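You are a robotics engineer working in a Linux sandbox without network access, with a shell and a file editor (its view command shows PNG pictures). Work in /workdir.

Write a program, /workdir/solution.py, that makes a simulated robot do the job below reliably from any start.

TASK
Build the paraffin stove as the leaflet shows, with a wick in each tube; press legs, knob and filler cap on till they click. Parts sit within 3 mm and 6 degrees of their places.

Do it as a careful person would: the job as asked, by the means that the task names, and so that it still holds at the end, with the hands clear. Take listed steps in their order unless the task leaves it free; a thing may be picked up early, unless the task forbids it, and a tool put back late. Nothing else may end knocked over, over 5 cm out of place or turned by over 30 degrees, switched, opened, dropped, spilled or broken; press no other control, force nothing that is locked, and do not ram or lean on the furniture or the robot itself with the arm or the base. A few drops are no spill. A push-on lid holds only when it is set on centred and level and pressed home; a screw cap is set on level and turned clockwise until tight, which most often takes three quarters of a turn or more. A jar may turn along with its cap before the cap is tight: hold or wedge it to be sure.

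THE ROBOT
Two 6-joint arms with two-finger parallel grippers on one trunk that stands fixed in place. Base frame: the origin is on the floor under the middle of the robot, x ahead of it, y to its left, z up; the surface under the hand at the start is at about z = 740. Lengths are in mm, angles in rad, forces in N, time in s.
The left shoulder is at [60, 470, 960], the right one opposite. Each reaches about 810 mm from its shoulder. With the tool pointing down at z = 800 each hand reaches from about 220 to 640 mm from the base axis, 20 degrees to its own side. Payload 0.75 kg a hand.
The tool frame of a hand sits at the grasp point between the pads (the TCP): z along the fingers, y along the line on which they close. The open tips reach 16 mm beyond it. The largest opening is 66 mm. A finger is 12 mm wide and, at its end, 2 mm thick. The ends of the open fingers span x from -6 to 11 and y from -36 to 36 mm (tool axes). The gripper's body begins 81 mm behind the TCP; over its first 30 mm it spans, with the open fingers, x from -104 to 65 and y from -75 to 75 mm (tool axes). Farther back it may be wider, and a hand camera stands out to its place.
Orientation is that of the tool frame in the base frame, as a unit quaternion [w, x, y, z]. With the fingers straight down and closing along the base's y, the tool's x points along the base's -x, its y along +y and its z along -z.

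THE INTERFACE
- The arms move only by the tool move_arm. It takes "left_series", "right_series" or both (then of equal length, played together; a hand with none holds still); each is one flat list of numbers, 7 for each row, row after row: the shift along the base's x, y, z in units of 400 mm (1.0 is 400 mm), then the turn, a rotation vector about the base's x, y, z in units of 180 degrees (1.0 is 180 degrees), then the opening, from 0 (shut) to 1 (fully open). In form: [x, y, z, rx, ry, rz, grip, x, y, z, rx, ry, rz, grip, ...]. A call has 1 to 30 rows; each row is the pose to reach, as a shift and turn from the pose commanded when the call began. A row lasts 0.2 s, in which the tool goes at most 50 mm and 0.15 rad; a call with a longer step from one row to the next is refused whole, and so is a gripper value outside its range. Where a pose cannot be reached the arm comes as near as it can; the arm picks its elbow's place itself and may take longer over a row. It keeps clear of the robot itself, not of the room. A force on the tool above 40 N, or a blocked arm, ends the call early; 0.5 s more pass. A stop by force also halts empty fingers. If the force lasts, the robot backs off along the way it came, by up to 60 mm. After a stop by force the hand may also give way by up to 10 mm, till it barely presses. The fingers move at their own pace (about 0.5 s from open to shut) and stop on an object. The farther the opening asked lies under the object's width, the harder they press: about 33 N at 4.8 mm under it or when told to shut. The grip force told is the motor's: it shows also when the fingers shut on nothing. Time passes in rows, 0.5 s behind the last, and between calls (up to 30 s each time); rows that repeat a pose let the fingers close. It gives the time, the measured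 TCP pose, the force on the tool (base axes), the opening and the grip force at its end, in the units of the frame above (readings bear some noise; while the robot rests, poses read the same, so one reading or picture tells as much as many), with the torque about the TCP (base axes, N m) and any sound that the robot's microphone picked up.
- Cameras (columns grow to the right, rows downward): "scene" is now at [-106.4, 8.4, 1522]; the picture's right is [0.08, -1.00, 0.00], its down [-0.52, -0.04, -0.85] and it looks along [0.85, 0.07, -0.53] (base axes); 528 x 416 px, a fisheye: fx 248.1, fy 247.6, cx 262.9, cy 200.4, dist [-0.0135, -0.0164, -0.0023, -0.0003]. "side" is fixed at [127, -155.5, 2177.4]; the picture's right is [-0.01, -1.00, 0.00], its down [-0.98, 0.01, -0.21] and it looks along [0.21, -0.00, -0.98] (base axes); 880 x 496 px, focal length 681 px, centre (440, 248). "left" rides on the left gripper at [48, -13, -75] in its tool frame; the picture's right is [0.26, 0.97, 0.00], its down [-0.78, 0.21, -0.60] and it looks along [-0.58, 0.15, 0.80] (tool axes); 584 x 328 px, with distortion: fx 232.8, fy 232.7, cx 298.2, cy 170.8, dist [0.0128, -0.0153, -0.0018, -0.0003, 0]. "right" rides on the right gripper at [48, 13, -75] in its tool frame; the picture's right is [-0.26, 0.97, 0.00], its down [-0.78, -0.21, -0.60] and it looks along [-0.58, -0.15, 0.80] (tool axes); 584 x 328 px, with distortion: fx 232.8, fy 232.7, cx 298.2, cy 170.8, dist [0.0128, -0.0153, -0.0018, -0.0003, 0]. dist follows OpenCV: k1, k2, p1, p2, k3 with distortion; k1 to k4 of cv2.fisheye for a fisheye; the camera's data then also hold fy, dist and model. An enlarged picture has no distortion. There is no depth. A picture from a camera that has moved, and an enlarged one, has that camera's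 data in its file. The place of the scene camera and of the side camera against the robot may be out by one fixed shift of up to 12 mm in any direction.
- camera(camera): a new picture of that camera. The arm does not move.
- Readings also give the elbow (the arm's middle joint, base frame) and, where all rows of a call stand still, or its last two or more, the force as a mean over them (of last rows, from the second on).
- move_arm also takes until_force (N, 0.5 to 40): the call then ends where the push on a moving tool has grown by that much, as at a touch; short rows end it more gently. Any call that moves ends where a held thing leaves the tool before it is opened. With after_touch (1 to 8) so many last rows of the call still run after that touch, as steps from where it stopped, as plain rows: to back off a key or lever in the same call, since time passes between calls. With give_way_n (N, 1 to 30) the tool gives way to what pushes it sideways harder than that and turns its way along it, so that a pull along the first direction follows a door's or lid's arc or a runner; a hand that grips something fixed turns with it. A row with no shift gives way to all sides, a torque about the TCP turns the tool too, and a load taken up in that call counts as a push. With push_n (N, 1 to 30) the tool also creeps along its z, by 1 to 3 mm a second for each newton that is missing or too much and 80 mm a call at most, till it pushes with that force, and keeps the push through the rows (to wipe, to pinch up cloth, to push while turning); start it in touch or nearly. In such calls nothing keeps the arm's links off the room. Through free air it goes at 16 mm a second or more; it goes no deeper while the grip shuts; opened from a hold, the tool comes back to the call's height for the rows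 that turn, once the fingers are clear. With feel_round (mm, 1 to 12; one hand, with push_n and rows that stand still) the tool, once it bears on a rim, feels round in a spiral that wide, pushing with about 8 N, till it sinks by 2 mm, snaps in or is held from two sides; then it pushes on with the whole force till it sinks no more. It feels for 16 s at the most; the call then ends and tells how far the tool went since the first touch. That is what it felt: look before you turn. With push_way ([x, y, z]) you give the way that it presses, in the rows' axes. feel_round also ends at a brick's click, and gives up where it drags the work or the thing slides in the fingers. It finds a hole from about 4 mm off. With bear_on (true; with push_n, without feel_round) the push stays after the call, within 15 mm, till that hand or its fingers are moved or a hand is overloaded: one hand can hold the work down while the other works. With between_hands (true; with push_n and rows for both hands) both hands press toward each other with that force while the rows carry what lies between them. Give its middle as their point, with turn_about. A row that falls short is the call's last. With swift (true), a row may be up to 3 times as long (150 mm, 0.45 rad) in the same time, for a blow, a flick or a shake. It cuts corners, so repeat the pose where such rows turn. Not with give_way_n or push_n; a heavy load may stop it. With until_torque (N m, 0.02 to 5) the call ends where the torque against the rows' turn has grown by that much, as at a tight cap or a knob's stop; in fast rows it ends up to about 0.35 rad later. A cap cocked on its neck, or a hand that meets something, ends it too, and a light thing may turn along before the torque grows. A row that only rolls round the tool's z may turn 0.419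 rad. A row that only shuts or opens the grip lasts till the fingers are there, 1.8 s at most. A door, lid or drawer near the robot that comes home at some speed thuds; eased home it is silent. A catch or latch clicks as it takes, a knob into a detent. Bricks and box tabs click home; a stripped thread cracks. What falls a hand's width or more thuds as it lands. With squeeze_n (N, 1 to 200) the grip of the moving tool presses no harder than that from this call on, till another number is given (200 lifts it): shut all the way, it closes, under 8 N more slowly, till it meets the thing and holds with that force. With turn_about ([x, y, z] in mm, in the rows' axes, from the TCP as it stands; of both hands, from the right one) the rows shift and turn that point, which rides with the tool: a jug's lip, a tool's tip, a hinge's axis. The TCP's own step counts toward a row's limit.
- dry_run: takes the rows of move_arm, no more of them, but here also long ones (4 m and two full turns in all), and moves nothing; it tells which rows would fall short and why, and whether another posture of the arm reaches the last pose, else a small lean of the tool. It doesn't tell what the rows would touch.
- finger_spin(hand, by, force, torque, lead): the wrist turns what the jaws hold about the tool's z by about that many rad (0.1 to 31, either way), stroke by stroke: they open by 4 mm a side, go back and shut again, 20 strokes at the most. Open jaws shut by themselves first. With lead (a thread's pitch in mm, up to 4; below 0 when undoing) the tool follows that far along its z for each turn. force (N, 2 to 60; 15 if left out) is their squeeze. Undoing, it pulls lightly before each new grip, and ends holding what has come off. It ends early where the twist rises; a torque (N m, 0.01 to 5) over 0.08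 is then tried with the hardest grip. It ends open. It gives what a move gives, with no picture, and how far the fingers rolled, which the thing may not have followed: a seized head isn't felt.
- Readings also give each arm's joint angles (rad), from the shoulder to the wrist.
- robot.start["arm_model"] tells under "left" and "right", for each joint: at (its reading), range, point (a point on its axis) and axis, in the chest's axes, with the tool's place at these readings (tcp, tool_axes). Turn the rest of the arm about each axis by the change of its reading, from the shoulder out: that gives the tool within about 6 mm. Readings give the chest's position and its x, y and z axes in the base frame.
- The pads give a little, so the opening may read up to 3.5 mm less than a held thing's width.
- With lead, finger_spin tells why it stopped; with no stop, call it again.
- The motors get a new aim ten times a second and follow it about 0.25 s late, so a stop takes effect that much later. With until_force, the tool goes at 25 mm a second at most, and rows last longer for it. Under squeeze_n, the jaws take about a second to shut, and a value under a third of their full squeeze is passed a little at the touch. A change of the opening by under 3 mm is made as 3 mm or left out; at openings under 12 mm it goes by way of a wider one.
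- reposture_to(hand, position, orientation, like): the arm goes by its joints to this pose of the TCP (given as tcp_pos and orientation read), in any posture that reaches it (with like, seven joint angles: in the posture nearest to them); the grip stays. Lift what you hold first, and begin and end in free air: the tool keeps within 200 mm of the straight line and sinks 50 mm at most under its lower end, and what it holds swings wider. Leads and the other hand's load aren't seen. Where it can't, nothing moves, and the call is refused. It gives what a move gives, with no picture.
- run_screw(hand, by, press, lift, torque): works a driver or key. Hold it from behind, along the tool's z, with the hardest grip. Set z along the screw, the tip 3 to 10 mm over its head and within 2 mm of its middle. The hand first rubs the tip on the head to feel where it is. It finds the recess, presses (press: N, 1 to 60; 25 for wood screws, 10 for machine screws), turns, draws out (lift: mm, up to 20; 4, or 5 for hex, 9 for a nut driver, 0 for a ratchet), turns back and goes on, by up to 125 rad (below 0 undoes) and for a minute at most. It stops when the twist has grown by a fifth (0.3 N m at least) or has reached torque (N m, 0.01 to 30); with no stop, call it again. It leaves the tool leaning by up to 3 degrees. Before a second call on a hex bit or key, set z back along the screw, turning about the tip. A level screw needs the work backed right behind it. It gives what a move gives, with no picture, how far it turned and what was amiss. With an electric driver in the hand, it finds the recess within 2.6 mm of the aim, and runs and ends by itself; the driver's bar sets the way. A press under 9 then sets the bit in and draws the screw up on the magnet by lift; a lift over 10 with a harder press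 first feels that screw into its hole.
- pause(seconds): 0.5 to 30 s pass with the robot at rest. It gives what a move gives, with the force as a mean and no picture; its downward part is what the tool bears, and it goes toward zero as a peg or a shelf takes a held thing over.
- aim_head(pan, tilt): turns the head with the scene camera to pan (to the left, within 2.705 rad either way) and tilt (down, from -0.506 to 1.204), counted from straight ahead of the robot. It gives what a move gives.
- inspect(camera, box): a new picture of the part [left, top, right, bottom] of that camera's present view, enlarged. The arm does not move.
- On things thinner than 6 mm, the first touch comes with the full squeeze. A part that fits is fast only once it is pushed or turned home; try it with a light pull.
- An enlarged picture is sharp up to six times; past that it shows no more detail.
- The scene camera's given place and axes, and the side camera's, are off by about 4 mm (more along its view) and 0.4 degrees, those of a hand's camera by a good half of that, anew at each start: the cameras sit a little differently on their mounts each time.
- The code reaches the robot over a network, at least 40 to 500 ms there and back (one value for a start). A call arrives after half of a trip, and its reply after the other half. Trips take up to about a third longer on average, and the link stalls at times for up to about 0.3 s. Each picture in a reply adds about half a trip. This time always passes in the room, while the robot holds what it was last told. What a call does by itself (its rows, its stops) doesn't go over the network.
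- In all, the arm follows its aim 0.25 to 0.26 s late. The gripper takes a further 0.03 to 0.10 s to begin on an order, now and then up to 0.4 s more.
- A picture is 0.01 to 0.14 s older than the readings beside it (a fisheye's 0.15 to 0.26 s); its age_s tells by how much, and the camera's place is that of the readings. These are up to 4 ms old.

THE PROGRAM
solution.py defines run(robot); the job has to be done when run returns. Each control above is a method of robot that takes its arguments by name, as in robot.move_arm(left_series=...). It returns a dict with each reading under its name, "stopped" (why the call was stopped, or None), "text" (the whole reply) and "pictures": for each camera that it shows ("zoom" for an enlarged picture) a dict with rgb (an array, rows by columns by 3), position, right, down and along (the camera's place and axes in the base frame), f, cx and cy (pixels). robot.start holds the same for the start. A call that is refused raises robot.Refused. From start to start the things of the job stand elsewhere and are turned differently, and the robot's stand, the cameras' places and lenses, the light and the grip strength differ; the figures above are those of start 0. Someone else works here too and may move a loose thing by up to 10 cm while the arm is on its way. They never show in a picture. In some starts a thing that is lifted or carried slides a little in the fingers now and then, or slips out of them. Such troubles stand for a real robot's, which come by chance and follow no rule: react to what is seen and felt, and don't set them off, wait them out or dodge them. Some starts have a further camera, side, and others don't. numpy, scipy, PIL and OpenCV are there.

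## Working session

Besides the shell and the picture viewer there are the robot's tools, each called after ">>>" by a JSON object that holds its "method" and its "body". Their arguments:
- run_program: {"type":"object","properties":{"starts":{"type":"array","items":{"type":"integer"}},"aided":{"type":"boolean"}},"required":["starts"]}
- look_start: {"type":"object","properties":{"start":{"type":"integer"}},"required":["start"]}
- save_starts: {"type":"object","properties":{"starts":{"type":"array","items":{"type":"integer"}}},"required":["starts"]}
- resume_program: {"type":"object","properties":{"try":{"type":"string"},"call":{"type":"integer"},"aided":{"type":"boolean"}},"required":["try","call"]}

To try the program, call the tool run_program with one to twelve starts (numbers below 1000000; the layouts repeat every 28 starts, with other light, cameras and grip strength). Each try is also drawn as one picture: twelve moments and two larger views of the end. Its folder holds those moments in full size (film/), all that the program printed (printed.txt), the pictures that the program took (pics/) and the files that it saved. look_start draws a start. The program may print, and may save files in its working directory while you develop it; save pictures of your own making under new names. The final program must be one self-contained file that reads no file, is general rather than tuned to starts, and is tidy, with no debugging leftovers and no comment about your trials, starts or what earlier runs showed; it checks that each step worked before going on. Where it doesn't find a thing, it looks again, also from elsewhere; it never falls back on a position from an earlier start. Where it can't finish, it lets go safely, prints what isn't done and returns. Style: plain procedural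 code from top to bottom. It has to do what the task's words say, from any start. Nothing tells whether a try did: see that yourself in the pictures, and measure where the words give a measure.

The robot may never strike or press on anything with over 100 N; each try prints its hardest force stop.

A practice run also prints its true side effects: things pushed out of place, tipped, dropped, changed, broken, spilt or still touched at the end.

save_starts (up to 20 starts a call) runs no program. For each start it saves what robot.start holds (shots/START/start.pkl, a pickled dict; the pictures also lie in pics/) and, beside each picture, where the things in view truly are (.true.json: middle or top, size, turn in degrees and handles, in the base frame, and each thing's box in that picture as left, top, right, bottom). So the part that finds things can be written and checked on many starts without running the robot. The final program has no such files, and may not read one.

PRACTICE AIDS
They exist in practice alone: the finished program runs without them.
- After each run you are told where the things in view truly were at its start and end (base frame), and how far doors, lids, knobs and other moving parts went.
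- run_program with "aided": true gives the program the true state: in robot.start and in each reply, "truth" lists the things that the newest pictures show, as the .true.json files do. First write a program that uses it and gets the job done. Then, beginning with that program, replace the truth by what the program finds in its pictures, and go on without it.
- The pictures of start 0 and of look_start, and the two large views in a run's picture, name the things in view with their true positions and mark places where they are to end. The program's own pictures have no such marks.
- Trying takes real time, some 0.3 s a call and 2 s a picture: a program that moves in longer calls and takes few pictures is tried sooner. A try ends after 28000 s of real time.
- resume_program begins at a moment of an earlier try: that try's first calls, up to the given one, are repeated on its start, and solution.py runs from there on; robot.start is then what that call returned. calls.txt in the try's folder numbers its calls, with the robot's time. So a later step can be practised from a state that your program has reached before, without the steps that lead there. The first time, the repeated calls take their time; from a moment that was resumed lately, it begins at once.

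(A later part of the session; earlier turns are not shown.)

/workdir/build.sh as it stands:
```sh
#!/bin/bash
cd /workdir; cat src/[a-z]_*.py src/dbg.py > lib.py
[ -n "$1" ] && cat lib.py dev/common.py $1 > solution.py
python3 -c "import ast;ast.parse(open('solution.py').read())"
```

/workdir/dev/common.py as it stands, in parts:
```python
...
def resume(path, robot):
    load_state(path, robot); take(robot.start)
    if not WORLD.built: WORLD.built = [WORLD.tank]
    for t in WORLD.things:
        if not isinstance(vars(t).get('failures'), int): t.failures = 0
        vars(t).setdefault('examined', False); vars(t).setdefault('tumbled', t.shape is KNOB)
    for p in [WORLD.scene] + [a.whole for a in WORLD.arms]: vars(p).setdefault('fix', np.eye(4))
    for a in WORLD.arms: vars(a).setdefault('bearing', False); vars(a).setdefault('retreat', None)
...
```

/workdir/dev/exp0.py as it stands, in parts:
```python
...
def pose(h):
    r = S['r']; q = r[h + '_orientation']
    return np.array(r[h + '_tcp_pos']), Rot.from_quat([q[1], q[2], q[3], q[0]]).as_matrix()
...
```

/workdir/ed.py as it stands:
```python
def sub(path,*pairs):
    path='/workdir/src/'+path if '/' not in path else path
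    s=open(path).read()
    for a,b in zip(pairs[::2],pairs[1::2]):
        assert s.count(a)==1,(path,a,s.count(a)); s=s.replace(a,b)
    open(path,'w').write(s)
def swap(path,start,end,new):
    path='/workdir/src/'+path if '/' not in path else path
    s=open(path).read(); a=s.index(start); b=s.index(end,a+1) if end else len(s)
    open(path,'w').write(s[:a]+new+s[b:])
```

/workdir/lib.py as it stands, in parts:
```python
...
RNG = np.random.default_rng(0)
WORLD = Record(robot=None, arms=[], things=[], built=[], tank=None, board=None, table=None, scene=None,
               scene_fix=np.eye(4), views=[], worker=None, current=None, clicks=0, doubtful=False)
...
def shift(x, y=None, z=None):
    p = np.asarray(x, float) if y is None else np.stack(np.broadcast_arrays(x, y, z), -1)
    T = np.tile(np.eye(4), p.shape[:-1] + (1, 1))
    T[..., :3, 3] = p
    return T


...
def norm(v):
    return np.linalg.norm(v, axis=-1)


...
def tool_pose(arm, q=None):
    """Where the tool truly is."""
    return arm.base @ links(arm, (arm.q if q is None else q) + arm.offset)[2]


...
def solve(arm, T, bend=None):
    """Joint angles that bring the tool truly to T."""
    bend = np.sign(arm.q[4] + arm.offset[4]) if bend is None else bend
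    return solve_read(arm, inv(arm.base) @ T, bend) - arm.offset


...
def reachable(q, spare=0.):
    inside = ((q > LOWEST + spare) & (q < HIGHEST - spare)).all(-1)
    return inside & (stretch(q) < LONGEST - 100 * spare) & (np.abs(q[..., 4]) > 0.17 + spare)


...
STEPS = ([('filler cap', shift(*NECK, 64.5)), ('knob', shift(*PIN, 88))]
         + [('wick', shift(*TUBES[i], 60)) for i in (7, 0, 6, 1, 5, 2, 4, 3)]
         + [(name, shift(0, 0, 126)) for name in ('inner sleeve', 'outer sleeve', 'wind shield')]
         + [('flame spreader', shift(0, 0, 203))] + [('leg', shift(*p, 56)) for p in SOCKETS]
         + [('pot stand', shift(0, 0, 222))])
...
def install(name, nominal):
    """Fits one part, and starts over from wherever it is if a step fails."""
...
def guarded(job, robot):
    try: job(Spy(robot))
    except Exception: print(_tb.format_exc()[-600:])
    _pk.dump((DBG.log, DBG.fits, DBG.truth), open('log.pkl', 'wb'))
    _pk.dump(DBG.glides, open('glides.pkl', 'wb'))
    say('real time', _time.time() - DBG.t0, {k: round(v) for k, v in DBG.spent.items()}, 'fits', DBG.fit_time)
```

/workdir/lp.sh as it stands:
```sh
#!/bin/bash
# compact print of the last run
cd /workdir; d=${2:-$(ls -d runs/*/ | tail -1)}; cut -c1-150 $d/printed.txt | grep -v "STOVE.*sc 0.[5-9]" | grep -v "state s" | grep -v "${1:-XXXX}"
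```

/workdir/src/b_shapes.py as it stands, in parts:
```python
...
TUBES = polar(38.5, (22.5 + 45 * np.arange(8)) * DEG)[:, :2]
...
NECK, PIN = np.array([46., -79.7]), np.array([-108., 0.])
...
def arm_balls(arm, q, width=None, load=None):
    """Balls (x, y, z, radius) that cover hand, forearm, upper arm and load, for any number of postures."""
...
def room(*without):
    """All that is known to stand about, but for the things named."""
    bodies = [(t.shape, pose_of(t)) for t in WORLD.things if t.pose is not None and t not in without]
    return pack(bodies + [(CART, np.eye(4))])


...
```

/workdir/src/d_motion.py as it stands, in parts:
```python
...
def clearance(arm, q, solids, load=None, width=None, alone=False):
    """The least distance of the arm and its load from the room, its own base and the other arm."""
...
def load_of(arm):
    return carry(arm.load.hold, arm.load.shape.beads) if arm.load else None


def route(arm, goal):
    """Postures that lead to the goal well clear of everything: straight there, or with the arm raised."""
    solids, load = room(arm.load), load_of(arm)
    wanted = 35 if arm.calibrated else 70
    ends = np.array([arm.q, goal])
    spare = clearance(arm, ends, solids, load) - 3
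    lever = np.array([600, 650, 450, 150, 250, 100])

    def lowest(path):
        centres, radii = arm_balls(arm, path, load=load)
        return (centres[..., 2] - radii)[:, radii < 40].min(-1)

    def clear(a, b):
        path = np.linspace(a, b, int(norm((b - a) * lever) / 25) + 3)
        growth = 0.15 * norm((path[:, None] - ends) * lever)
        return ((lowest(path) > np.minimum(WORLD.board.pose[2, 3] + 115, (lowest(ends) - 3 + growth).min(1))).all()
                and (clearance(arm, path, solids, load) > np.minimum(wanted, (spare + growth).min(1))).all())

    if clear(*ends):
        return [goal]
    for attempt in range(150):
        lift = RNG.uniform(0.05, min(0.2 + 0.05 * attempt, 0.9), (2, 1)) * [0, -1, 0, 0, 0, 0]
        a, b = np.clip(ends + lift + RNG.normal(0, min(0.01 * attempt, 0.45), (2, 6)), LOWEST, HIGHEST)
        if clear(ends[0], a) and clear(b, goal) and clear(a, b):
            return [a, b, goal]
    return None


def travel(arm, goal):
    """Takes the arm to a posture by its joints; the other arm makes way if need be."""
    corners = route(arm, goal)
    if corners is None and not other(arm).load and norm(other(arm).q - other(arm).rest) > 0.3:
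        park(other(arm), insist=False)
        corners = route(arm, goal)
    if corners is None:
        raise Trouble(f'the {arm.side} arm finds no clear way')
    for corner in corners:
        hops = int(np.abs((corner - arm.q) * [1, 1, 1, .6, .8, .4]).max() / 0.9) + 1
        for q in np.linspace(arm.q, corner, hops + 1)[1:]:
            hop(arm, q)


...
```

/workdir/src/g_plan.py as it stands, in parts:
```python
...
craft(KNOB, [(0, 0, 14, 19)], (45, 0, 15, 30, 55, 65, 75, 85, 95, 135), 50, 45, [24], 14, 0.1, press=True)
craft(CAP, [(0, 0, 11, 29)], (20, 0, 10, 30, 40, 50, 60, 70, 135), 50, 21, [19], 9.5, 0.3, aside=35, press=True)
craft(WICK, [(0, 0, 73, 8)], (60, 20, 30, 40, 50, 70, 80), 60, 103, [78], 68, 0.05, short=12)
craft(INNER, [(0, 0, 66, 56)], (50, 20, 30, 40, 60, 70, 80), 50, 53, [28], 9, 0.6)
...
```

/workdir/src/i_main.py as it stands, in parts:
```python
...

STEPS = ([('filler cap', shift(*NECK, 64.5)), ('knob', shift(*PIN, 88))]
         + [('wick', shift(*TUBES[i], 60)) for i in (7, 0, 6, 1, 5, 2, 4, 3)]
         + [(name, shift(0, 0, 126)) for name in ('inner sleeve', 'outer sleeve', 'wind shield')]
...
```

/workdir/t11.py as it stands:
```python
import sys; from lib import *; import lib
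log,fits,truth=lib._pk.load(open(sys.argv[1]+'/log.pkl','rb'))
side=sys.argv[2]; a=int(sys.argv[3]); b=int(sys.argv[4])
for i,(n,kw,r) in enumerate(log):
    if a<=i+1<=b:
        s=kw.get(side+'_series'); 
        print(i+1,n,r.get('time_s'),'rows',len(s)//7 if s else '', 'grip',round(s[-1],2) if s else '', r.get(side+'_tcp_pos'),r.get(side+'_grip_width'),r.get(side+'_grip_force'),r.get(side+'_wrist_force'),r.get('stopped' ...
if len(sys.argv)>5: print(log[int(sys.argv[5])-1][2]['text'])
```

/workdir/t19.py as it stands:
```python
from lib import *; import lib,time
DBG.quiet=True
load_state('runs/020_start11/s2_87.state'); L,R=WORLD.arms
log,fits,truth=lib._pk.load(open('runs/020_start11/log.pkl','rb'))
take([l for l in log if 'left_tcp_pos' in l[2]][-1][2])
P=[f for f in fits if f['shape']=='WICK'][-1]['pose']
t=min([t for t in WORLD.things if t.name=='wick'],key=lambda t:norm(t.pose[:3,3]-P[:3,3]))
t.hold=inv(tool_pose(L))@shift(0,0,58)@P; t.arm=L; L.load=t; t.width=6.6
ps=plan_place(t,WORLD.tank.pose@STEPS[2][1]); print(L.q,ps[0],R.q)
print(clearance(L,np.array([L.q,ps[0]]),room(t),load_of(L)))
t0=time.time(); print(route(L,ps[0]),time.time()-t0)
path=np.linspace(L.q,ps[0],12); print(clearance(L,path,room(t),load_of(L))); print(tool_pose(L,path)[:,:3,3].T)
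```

```bash
cd /workdir && python3 - <<'E'
from ed import *
swap('d_motion.py','def route(arm, goal):','def travel(arm, goal):','''def detours(arm, ends, count):
    """Random postures above the two ends of a way, and above its middle."""
    moves = shift(RNG.uniform([-90, -60, 20], [30, 60, 240], (count, 3)))
    raised = [solve(arm, moves @ tool_pose(arm, q), np.sign(q[4] + arm.offset[4])) for q in ends]
    between = ends[0] + RNG.uniform(-0.2, 1.2, (2 * count, 1)).clip(0, 1) * (ends[1] - ends[0])
    between += RNG.normal(size=(2 * count, 6)) * RNG.uniform(0, 0.5, (2 * count, 1))
    between[:, 1] -= RNG.uniform(0.05, 0.9, 2 * count)
    postures = np.vstack(raised + [between])
    return postures[reachable(postures)]


def route(arm, goal):
    """Postures that lead to the goal well clear of everything: straight there, or by one or two detours."""
    solids, load = room(arm.load), load_of(arm)
    ends = np.array([arm.q, goal])
    spare = clearance(arm, ends, solids, load) - 3
    lever = np.array([600, 650, 450, 150, 250, 100])

    def lowest(path):
        centres, radii = arm_balls(arm, path, load=load)
        return (centres[..., 2] - radii)[:, radii < 40].min(-1)

    def roomy(path):
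        growth = 0.15 * norm((path[:, None] - ends) * lever)
        return ((lowest(path) > np.minimum(WORLD.board.pose[2, 3] + 115, (lowest(ends) - 3 + growth).min(1)))
                & (clearance(arm, path, solids, load) > np.minimum(wanted, (spare + growth).min(1))))

    def clear(a, b):
        path = np.linspace(a, b, int(norm((b - a) * lever) / 25) + 3)
        return roomy(path[1::4]).all() and roomy(path).all()

    for wanted in (35, 35, 22) if arm.calibrated else (70, 70, 55):
        if clear(*ends):
            return [goal]
        vias = detours(arm, ends, 40)
        outs, ins = [], []
        for via in sorted(vias[roomy(vias)], key=lambda q: norm((q - ends) * lever).sum()):
            out, back = clear(ends[0], via), clear(via, goal)
            if out and back:
                return [via, goal]
            outs, ins = outs + [via] * bool(out), ins + [via] * bool(back)
        pairs = [(a, b) for a in outs for b in ins]
        for i in RNG.permutation(len(pairs))[:80]:
            if clear(*pairs[i]):
                return [*pairs[i], goal]
    return None


''')
E
./build.sh && python3 t19.py
```

```text
[-1.23  0.09  2.36  1.21  0.81 -2.19] [-0.92  0.65  1.04  0.45  0.65 -0.66] [ 0.1 -0.5  1.9  0.   1.2 -0. ]
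[29.24 31.32]
[array([-1.43,  0.  ,  2.34,  1.03,  0.97, -2.14]), array([-1.15, -0.52,  2.42,  0.93,  0.72, -2.13]), array([-0.92,  0.65,  1.04,  0.45,  0.65, -0.66])] 0.86712646484375
[29.24  0.5  -1.25 -4.99  2.5  13.6  19.26 -0.19  2.39 -2.14 12.21 31.32]
[[301.62 315.75 331.01 347.37 364.78 383.15 402.38 422.33 442.83 463.69 484.68 505.54]
 [209.02 181.96 155.37 129.43 104.35  80.33  57.6   36.4   16.96  -0.51 -15.77 -28.63]
 [890.62 895.19 900.42 906.45 913.39 921.37 930.49 940.81 952.39 965.25 979.4  994.81]]
```

```bash
cd /workdir && python3 - <<'E'
from ed import *
sub('g_plan.py','50, 21, [19], 9.5, 0.3','50, 23, [21], 11.5, 0.3')
sub('i_main.py','shift(*NECK, 64.5)','shift(*NECK, 62.5)')
E
ls runs/020_start11; sed -n '205,215p' runs/020_start11/calls.txt | cut -c1-150; grep -n "state s" runs/020_start11/printed.txt; python3 t11.py runs/020_start11 left 84 90
```

```text
calls.txt
film
film.png
glides.pkl
log.pkl
p10.pic
p100.pic
p106.pic
p107.pic
p12.pic
p17.pic
p23.pic
p27.pic
p4.pic
p42.pic
p43.pic
p44.pic
p50.pic
p57.pic
p59.pic
p63.pic
p70.pic
p76.pic
p86.pic
p87.pic
p93.pic
p95.pic
pics
printed.txt
s1_44.state
s2_87.state
solution.py
205 313.7 s move_arm
206 315.0 s move_arm
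207 316.8 s move_arm
208 319.1 s move_arm
209 319.4 s inspect
210 319.8 s inspect
211 322.1 s reposture_to
212 324.6 s reposture_to
213 327.0 s reposture_to
214 328.8 s reposture_to
215 330.5 s move_arm
20:[44] state s1_44
41:[87] state s2_87
84 move_arm 316.8 rows  grip  [387.3, 57.5, 932.8] 66.1 0.0 [0.1, 0.3, -1.2] None
85 move_arm 319.1 rows  grip  [387.4, 57.4, 933.0] 66.1 0.3 [0.8, 0.2, -1.8] None
86 inspect None rows  grip  None None None None None
87 inspect None rows  grip  None None None None None
88 reposture_to 322.1 rows  grip  [309.6, 86.7, 1291.2] 66.1 0.0 [1.7, 0.0, -6.1] None
89 reposture_to 324.6 rows  grip  [248.5, 202.9, 1039.2] 66.1 0.0 [8.7, -8.8, 3.1] None
90 reposture_to 327.0 rows  grip  [278.9, 325.1, 1004.3] 66.1 0.1 [4.0, -9.8, 2.0] None
```

```bash
cd /workdir && cat > dev/e9.py <<'E'
ATTEMPTS = 3
def job(robot):
    resume('/workdir/runs/020_start11/s2_87.state', robot)
    for step in STEPS[len(WORLD.built) - 1:5]: install(*step)
def run(robot): guarded(job, robot)
E
./build.sh dev/e9.py
```

```text
(no output)
```

>>> {"method": "resume_program", "body": {"try": "runs/020_start11", "call": 210}}

```text
start 11: the program ran to its end; ended at 447 s after 81 calls; force stops 0; side effects: none; picture: runs/021_start11/film.png
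truly, at the start (base frame, mm): stove tank middle [480.0, -20.0, 819.0], turned -90.0 degrees; glass fibre wick middle [318.0, 315.0, 793.0], turned -90.0 degrees; glass fibre wick middle [318.0, 279.0, 793.0], turned -90.0 degrees; glass fibre wick middle [318.0, 243.0, 793.0], turned -90.0 degrees; glass fibre wick middle [318.0, 207.0, 793.0], turned -90.0 degrees; glass fibre wick middle [363.0, 315.0, 793.0], turned -90.0 degrees; glass fibre wick middle [363.0, 279.0, 793.0], turned -90.0 degrees; glass fibre wick middle [363.0, 243.0, 793.0], turned -90.0 degrees; glass fibre wick middle [363.0, 207.0, 793.0], turned -90.0 degrees; inner sleeve middle [413.0, -195.0, 794.0], turned -90.0 degrees; outer sleeve middle [323.0, -374.0, 797.0], turned -140.0 degrees; wind shield middle [582.0, -323.0, 798.0], turned -105.0 degrees; flame spreader middle [310.0, -219.0, 766.0], turned -168.0 degrees; pot stand middle [508.0, 235.0, 775.0], turned -90.0 degrees; stove leg middle [318.0, 155.0, 840.0], turned -90.0 degrees; stove leg middle [318.0, 115.0, 840.0], turned -90.0 degrees
truly, at the end (base frame, mm): stove tank middle [480.0, -20.0, 819.0], turned -90.0 degrees; glass fibre wick middle [318.0, 315.0, 793.0], turned -90.0 degrees; glass fibre wick middle [318.0, 279.0, 793.0], turned -90.0 degrees; glass fibre wick middle [497.0, -55.0, 855.0], turned -135.0 degrees; glass fibre wick middle [519.0, -35.0, 855.0], turned -121.0 degrees; glass fibre wick middle [363.0, 315.0, 793.0], turned -90.0 degrees; glass fibre wick middle [363.0, 279.0, 793.0], turned -90.0 degrees; glass fibre wick middle [363.0, 243.0, 793.0], turned -90.0 degrees; glass fibre wick middle [518.0, -5.0, 855.0], turned 0.0 degrees; inner sleeve middle [413.0, -195.0, 794.0], turned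 -90.0 degrees; outer sleeve middle [323.0, -374.0, 797.0], turned -140.0 degrees; wind shield middle [582.0, -323.0, 798.0], turned -105.0 degrees; flame spreader middle [310.0, -219.0, 766.0], turned -168.0 degrees; pot stand middle [508.0, 235.0, 775.0], turned -90.0 degrees; stove leg middle [318.0, 155.0, 840.0], turned -90.0 degrees; stove leg middle [318.0, 115.0, 840.0], turned -90.0 degrees
]
[30]   fit8 STOVE [30] sc 0.67 n 328 [0.24 0.08 0.14] [-0.09 -0.1  -0.27]
[31]   fit9 STOVE [31] sc 0.66 n 224 [ 0.6   0.24 -0.32] [ 0.11  0.38 -0.03]
[31]   fit10 WICK [30, 31] sc 0.61 n 61 [ 0.06 -0.36  2.17] [0.06 0.   0.  ]
[31] seated True wick [ 0.06 -0.32  2.17] [ 0.   -0.06]
[31] === DONE wick 3 time 369.2 real 242.21
[31] state s3_31
[35]   fit11 WICK [35] sc 0.88 n 71 [0.48 0.49 1.34] [ 0.3  -1.48  0.  ]
[37]   fit12 WICK [35, 37] sc 0.88 n 145 [ 0.89 -0.04  1.17] [-0.04 -0.16 -0.  ]
[40] pick_up wick left -2.0 t50u h73 width 6.3 [-6.1, 2.6, -1.6]
[41]   fit13 STOVE [41] sc 0.72 n 651 [-0.01  0.   -0.  ] [ 0.    0.   -0.01]
[45]   fit14 STOVE [45] sc 0.70 n 583 [-0.39  0.14  0.41] [ 0.08  0.06 -0.01]
[46]   fit15 STOVE [46] sc 0.63 n 249 [0.05 0.01 0.03] [-0.21  0.06 -0.17]
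[46]   fit16 WICK [45, 46] sc 0.62 n 101 [ 0.89 -2.43 -0.26] [-2.36 -0.59 -0.01]
[46] measure [-0.31 -2.38 74.24] [-0.38  1.95]
[49] enter True [-0.2  -0.06 59.18] [-0.02  0.05] [-0.6, -1.2, -2.7]
[53]   fit17 STOVE [53] sc 0.61 n 244 [0.05 0.2  0.01] [-0.13 -0.02  0.02]
[54]   fit18 STOVE [54] sc 0.65 n 302 [ 0.07 -0.38  0.23] [ 0.01 -0.04 -0.08]
[54]   fit19 WICK [53, 54] sc 0.69 n 62 [-0.16  0.39  1.97] [-0.59  0.17 -0.  ]
[54] seated True wick [-0.28 -0.04  1.98] [0.17 0.59]
[54] === DONE wick 4 time 403.4 real 285.24
[54] state s4_54
[58]   fit20 WICK [58] sc 0.80 n 67 [-1.2  -1.05  1.6 ] [0.01 0.09 0.  ]
[60]   fit21 WICK [58, 60] sc 0.81 n 133 [-1.01 -0.3   0.35] [-0.    0.02  0.  ]
[64] pick_up wick left -2.5 t50d h73 width 6.3 [1.1, -4.9, -1.6]
[65]   fit22 STOVE [65] sc 0.70 n 660 [-0.01 -0.03  0.  ] [ 0.    0.   -0.01]
[70]   fit23 STOVE [70] sc 0.71 n 554 [ 0.15  0.18 -0.12] [0.1  0.11 0.08]
[74]   fit24 STOVE [74] sc 0.66 n 385 [-0.01  0.32 -0.02] [-0.07  0.02 -0.18]
[74]   fit25 WICK [70, 74] sc 0.59 n 73 [ 1.72 -0.64  0.02] [-0.01 -0.49  0.03]
[74]   fit26 WICK [70, 74] sc 0.59 n 73 [ 1.72 -0.73  0.01] [ 0.2  -0.48  0.04]
[74] measure [ 1.65 -2.19 78.83] [-0.55  0.02]
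[76] enter True [-0.22 -0.43 58.85] [-0.05  0.09] [8.4, -12.4, 0.5]
[80]   fit27 STOVE [80] sc 0.63 n 356 [ 0.33  0.3  -0.05] [-0.05 -0.15  0.06]
[81]   fit28 STOVE [81] sc 0.60 n 259 [0.47 0.25 0.04] [ 0.01 -0.14 -0.12]
[81]   fit29 WICK [80, 81] sc 0.55 n 58 [-0.43  0.41  2.05] [-0.05 -0.31  0.  ]
[81] seated True wick [-0.21  0.37  2.05] [-0.31  0.05]
[81] === DONE wick 5 time 445.8 real 335.55
[81] state s5_81
[81] real time 335.55 {'reposture_to': 40, 'move_arm': 91, 'inspect': 15} fits 2.6
```

```bash
cd /workdir && ls start0/pics runs/021_start11 | head -60 && python3 - <<'E'
import json
d=json.load(open('/workdir/shots/11/pics/000_scene.true.json'))
print(d.keys())
for t in d['things'][:3]: print(t)
E
```

```text
runs/021_start11:
calls.txt
film
film.png
glides.pkl
log.pkl
p12.pic
p18.pic
p23.pic
p30.pic
p31.pic
p35.pic
p37.pic
p41.pic
p45.pic
p46.pic
p5.pic
p53.pic
p54.pic
p58.pic
p60.pic
p65.pic
p7.pic
p70.pic
p74.pic
p80.pic
p81.pic
pics
printed.txt
s3_31.state
s4_54.state
s5_81.state
solution.py

start0/pics:
000_left.json
000_left.png
000_right.json
000_right.png
000_scene.json
000_scene.png
000_side.json
000_side.png
dict_keys(['time_s', 'things'])
{'name': 'stove tank', 'centre': [480.0, -20.0, 819.0], 'size': [224.0, 230.0, 135.0], 'yaw': -90.0, 'tilt': 0, 'foot_top_z': [752.0, 887.0], 'box': [262, 256, 324, 316]}
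{'name': 'glass fibre wick', 'centre': [318.0, 315.0, 793.0], 'size': [8.0, 8.0, 83.0], 'yaw': -90.0, 'tilt': 0, 'foot_top_z': [752.0, 835.0]}
{'name': 'glass fibre wick', 'centre': [318.0, 279.0, 793.0], 'size': [8.0, 8.0, 83.0], 'yaw': -90.0, 'tilt': 0, 'foot_top_z': [752.0, 835.0]}
```

View /workdir/runs/021_start11/film.png

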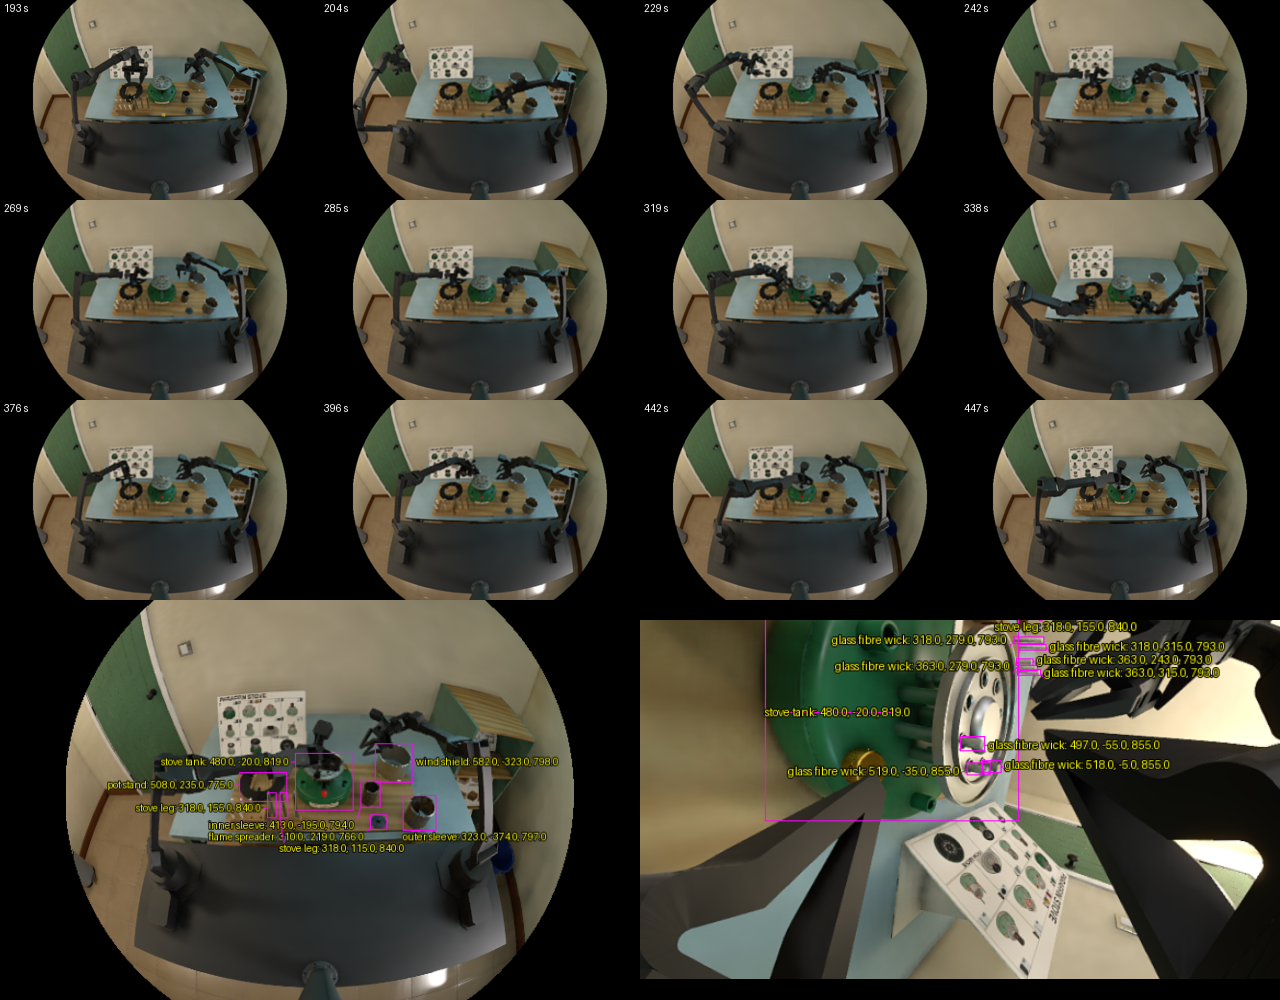

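```bash
cd /workdir && python3 - <<'E'
from ed import *
sub('g_plan.py','60, 103, [78], 68, 0.05, short=12','60, 101, [76], 66, 0.05, short=10')
sub('i_main.py','shift(*TUBES[i], 60)','shift(*TUBES[i], 62)')
E
tail -2 runs/021_start11/calls.txt
cat > dev/e9.py <<'E'
ATTEMPTS = 3
def job(robot):
    resume('/workdir/runs/021_start11/s5_81.state', robot)
    for step in STEPS[len(WORLD.built) - 1:]: install(*step)
def run(robot): guarded(job, robot)
E
./build.sh dev/e9.py
```

```text
290 446.0 s inspect
291 446.5 s inspect
```

>>> {"method": "resume_program", "body": {"try": "runs/021_start11", "call": 291}}

```text
start 11: the program ran to its end; ended at 884 s after 300 calls; force stops 0; side effects: st leg2 is still touched; picture: runs/022_start11/film.png
truly, at the start (base frame, mm): stove tank middle [480.0, -20.0, 819.0], turned -90.0 degrees; glass fibre wick middle [318.0, 315.0, 793.0], turned -90.0 degrees; glass fibre wick middle [318.0, 279.0, 793.0], turned -90.0 degrees; glass fibre wick middle [318.0, 243.0, 793.0], turned -90.0 degrees; glass fibre wick middle [318.0, 207.0, 793.0], turned -90.0 degrees; glass fibre wick middle [363.0, 315.0, 793.0], turned -90.0 degrees; glass fibre wick middle [363.0, 279.0, 793.0], turned -90.0 degrees; glass fibre wick middle [363.0, 243.0, 793.0], turned -90.0 degrees; glass fibre wick middle [363.0, 207.0, 793.0], turned -90.0 degrees; inner sleeve middle [413.0, -195.0, 794.0], turned -90.0 degrees; outer sleeve middle [323.0, -374.0, 797.0], turned -140.0 degrees; wind shield middle [582.0, -323.0, 798.0], turned -105.0 degrees; flame spreader middle [310.0, -219.0, 766.0], turned -168.0 degrees; pot stand middle [508.0, 235.0, 775.0], turned -90.0 degrees; stove leg middle [318.0, 155.0, 840.0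], turned -90.0 degrees; stove leg middle [318.0, 115.0, 840.0], turned -90.0 degrees
truly, at the end (base frame, mm): stove tank middle [510.0, -18.0, 835.0], turned -91.0 degrees; glass fibre wick middle [471.0, -32.0, 865.0], turned -153.0 degrees; glass fibre wick middle [492.0, -53.0, 869.0], turned -91.0 degrees; glass fibre wick middle [520.0, -54.0, 873.0], turned -135.0 degrees; glass fibre wick middle [542.0, -34.0, 877.0], turned -121.0 degrees; glass fibre wick middle [493.0, 18.0, 869.0], turned -92.0 degrees; glass fibre wick middle [522.0, 16.0, 873.0], turned -16.0 degrees; glass fibre wick middle [542.0, -4.0, 877.0], turned -1.0 degrees; inner sleeve middle [498.0, -18.0, 935.0], turned -61.0 degrees; outer sleeve middle [497.0, -18.0, 938.0], turned -129.0 degrees; wind shield middle [496.0, -19.0, 939.0], turned -98.0 degrees; flame spreader middle [491.0, -18.0, 983.0], turned -123.0 degrees; pot stand middle [508.0, 235.0, 775.0], turned -90.0 degrees; stove leg middle [318.0, 155.0, 840.0], turned -90.0 degrees; stove leg middle [318.0, 115.0, 840.0], turned -90.0 degrees; stove leg middle [586.0, -20.0, 932.0], turned -88.0 degrees
] state s14_255
[259]   fit99 LEG [259] sc 0.62 n 61 [ 0.37 -0.91  1.45] [0.05 0.35 0.  ]
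[261]   fit100 LEG [259, 261] sc 0.63 n 119 [-1.25 -0.45  0.61] [-0.05  0.14  0.  ]
[264] pick_up leg right -2.5 t50d h174 width 4.5 [0.8, 5.7, -0.6]
[265]   fit101 STOVE [265] sc 0.82 n 488 [0.78 0.61 0.  ] [-0.    0.   -0.26]
[273]   fit102 STOVE [273] sc 0.75 n 192 [-1.2   0.03  0.43] [-0.02  0.09  0.14]
[273]   fit103 LEG [273] sc 0.92 n 57 [-0.87 -1.09 -0.08] [ 0.25 -1.37 -0.04]
[276]   fit104 STOVE [276] sc 0.87 n 126 [-0.92 -0.34  0.54] [ 0.06 -0.01 -0.04]
[276]   fit105 LEG [273, 276] sc 0.90 n 89 [-1.79 -0.56  0.89] [ 1.33 -1.16 -0.16]
[276] measure [ 3.73  1.62 42.73] [-1.6  -1.55]
[282] enter True [-1.21  0.58 18.12] [0.17 0.1 ] [2.5, 2.1, -0.7]
[284] SOUND heard: snap
[285] press True [1.4  1.55 9.29] [-0.43 -0.27]
[288]   fit106 STOVE [288] sc 0.77 n 106 [-0.86 -0.52  0.45] [ 0.04 -0.04 -0.12]
[289]   fit107 STOVE [289] sc 0.74 n 49 [-0.64  1.51 -0.29] [-0.06 -0.01  0.01]
[289]   fit108 LEG [288, 289] sc 0.64 n 94 [ 0.7  -1.01  5.54] [ 0.03 -0.01  0.  ]
[289] seated False leg [ 0.72 -0.96  5.54] [-0.01 -0.03]
trying again: the leg does not sit right
[293]   fit109 LEG [293] sc 0.62 n 54 [-0.47  4.2  -0.13] [-0.54  0.01 -0.  ]
[295]   fit110 LEG [293, 295] sc 0.58 n 110 [-0.71 -1.21  0.23] [0.35 0.01 0.  ]
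[298] pick_up leg right -2.5 t70d h174 width 5.6 [-7.1, -3.7, -18.4]
[299]   fit111 STOVE [299] sc 0.20 n 892 [2.56 1.75 0.  ] [0.   0.   0.39]
[299]   fit112 STOVE [299] sc 0.38 n 890 [15.74  2.05  0.  ] [ 0.   -0.   -0.01]
trying again: the stove is no longer where it was
[300]   fit113 STOVE [300] sc 0.28 n 893 [6.94 1.3  0.  ] [-0.   -0.   -0.21]
[300]   fit114 STOVE [300] sc 0.38 n 890 [15.23  1.19  0.  ] [-0.   -0.   -0.46]
trying again: the stove is no longer where it was
  try: job(Spy(robot))
         ~~~^^^^^^^^^^^^
  File "solution.py", line 1879, in job
    for step in STEPS[len(WORLD.built) - 1:]: install(*step)
                                              ~~~~~~~^^^^^^^
  File "solution.py", line 1868, in install
    _install(name, nominal); say('=== DONE', name, len(WORLD.built) - 1, 'time', DBG.now, 'real', _time.time() - DBG.t0); save_state(f's{len(WORLD.built) - 1}_{DBG.calls}')
    ~~~~~~~~^^^^^^^^^^^^^^^
  File "solution.py", line 1733, in install
    raise Trouble(f'the {name} could not be fitted')
<run_path>.Trouble: the leg could not be fitted

[300] real time 749.53 {'reposture_to': 127, 'move_arm': 390, 'inspect': 74} fits 18.7
```

```bash
cd /workdir && ./lp.sh "fit" | head -90
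```

```text
[10] pick_up wick left -0.9 t50d h73 width 6.3 [7.4, -3.0, -2.1]
[19] measure [ 1.05  0.73 75.11] [-0.4 -0.5]
[25] enter True [-0.1   0.59 55.37] [ 0.21 -0.18] [-5.2, 2.0, -3.2]
[30] seated True wick [-0.04 -0.03  0.04] [-0.4 -0.2]
[30] === DONE wick 6 time 490.1 real 173.29
[41] pick_up wick left -2.4 t50u h73 width 6.3 [1.3, -0.4, -3.2]
[52] measure [-0.68 -2.68 74.01] [0.71 2.05]
[56] enter True [-0.47 -0.19 60.01] [-0.27  0.13] [-5.5, 3.8, -1.5]
[61] seated True wick [-0.03  0.43  0.65] [ 0.16 -0.82]
[61] === DONE wick 7 time 537.1 real 240.83
[71] pick_up wick left -0.7 t50u h73 width 6.3 [-4.7, 1.9, -0.8]
[78] measure [ 1.62 -2.5  76.94] [-0.3   1.54]
[82] enter True [-0.11  0.37 57.01] [-0.08  0.09] [2.1, -3.4, -2.1]
[87] seated True wick [-0.64 -0.14  1.78] [0.19 0.82]
[87] === DONE wick 8 time 575.9 real 297.94
[98] pick_up wick left -0.5 t60d h73 width 6.3 [1.8, -3.8, -1.0]
[108] measure [ 1.82 -1.97 76.21] [-0.23  0.47]
[110] enter True [-1.    0.22 55.05] [ 0.17 -0.2 ] [-0.7, 4.9, -2.4]
[115] seated True wick [0.22 0.25 0.05] [ 0.06 -0.12]
[115] === DONE wick 9 time 620.2 real 354.5
[125] pick_up wick left -0.2 t60d h73 width 6.3 [2.8, -3.9, -2.1]
[133] measure [ 2.42  0.82 76.37] [-0.21  0.11]
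[135] enter True [-0.19  0.89 58.65] [-0.04  0.02] [-5.7, 11.6, -2.2]
[140] seated True wick [-0.2   0.34  0.05] [-0.37 -0.13]
[140] === DONE wick 10 time 658.0 real 403.56
[152] pick_up inner sleeve right -0.1 t50u h66 width 56.3 [3.7, 5.5, -2.2]
[161] measure [ 1.02 -0.2  31.56] [-0.6   0.38]
[163] enter True [ 0.09 -0.27  0.98] [ 0.18 -0.04] [-5.6, -12.3, -2.9]
[168] seated True inner sleeve [1.31 0.08 0.19] [-0.28  0.23]
[168] === DONE inner sleeve 11 time 699.2 real 454.54
[179] pick_up outer sleeve right -2.0 t40d h79 width 3.1 [1.1, 1.9, -1.7]
[186] measure [  0.7    0.36 104.98] [-1.39 -1.93]
[190] measure [-2.18 -1.47 16.92] [-0.98 -0.18]
[193] enter True [ 0.99  0.48 -0.04] [-0.23 -0.04] [-3.6, -3.3, -0.7]
[198] seated True outer sleeve [-0.02 -0.41 -0.1 ] [0.11 0.16]
[198] === DONE outer sleeve 12 time 740.3 real 508.61
[207] pick_up wind shield right -2.8 t40u h81 width 3.5 [3.7, 0.0, -2.7]
[213] measure [  4.6   -6.62 110.35] [-1.23 -1.06]
[217] measure [ -1.51  -1.85 105.91] [0.42 0.46]
[221] measure [ 0.57 -0.79 22.3 ] [-0.64  0.01]
[224] enter True [0.33 1.3  0.1 ] [ 0.07 -0.27] [-1.1, -1.5, -1.3]
[229] seated True wind shield [-0.28 -0.51  0.2 ] [-0.01  0.06]
[229] === DONE wind shield 13 time 780.8 real 573.89
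[238] pick_up flame spreader right -0.2 t40d h21 width 12.6 [0.6, 3.8, -3.5]
[247] measure [-0.18  1.14 19.63] [-0.46 -0.33]
[250] enter True [0.93 0.33 1.06] [-0.34 -0.16] [-0.2, -0.4, -1.1]
[255] seated True flame spreader [ 0.61 -0.8   0.12] [-0.32  0.02]
[255] === DONE flame spreader 14 time 817.1 real 630.24
[264] pick_up leg right -2.5 t50d h174 width 4.5 [0.8, 5.7, -0.6]
[276] measure [ 3.73  1.62 42.73] [-1.6  -1.55]
[282] enter True [-1.21  0.58 18.12] [0.17 0.1 ] [2.5, 2.1, -0.7]
[284] SOUND heard: snap
[285] press True [1.4  1.55 9.29] [-0.43 -0.27]
[289] seated False leg [ 0.72 -0.96  5.54] [-0.01 -0.03]
trying again: the leg does not sit right
[298] pick_up leg right -2.5 t70d h174 width 5.6 [-7.1, -3.7, -18.4]
trying again: the stove is no longer where it was
trying again: the stove is no longer where it was
  try: job(Spy(robot))
         ~~~^^^^^^^^^^^^
  File "solution.py", line 1879, in job
    for step in STEPS[len(WORLD.built) - 1:]: install(*step)
                                              ~~~~~~~^^^^^^^
  File "solution.py", line 1868, in install
    _install(name, nominal); say('=== DONE', name, len(WORLD.built) - 1, 'time', DBG.now, 'real', _time.time() - DBG.t0); save_state(f's{len(WORLD.bui
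    ~~~~~~~~^^^^^^^^^^^^^^^
  File "solution.py", line 1733, in install
```

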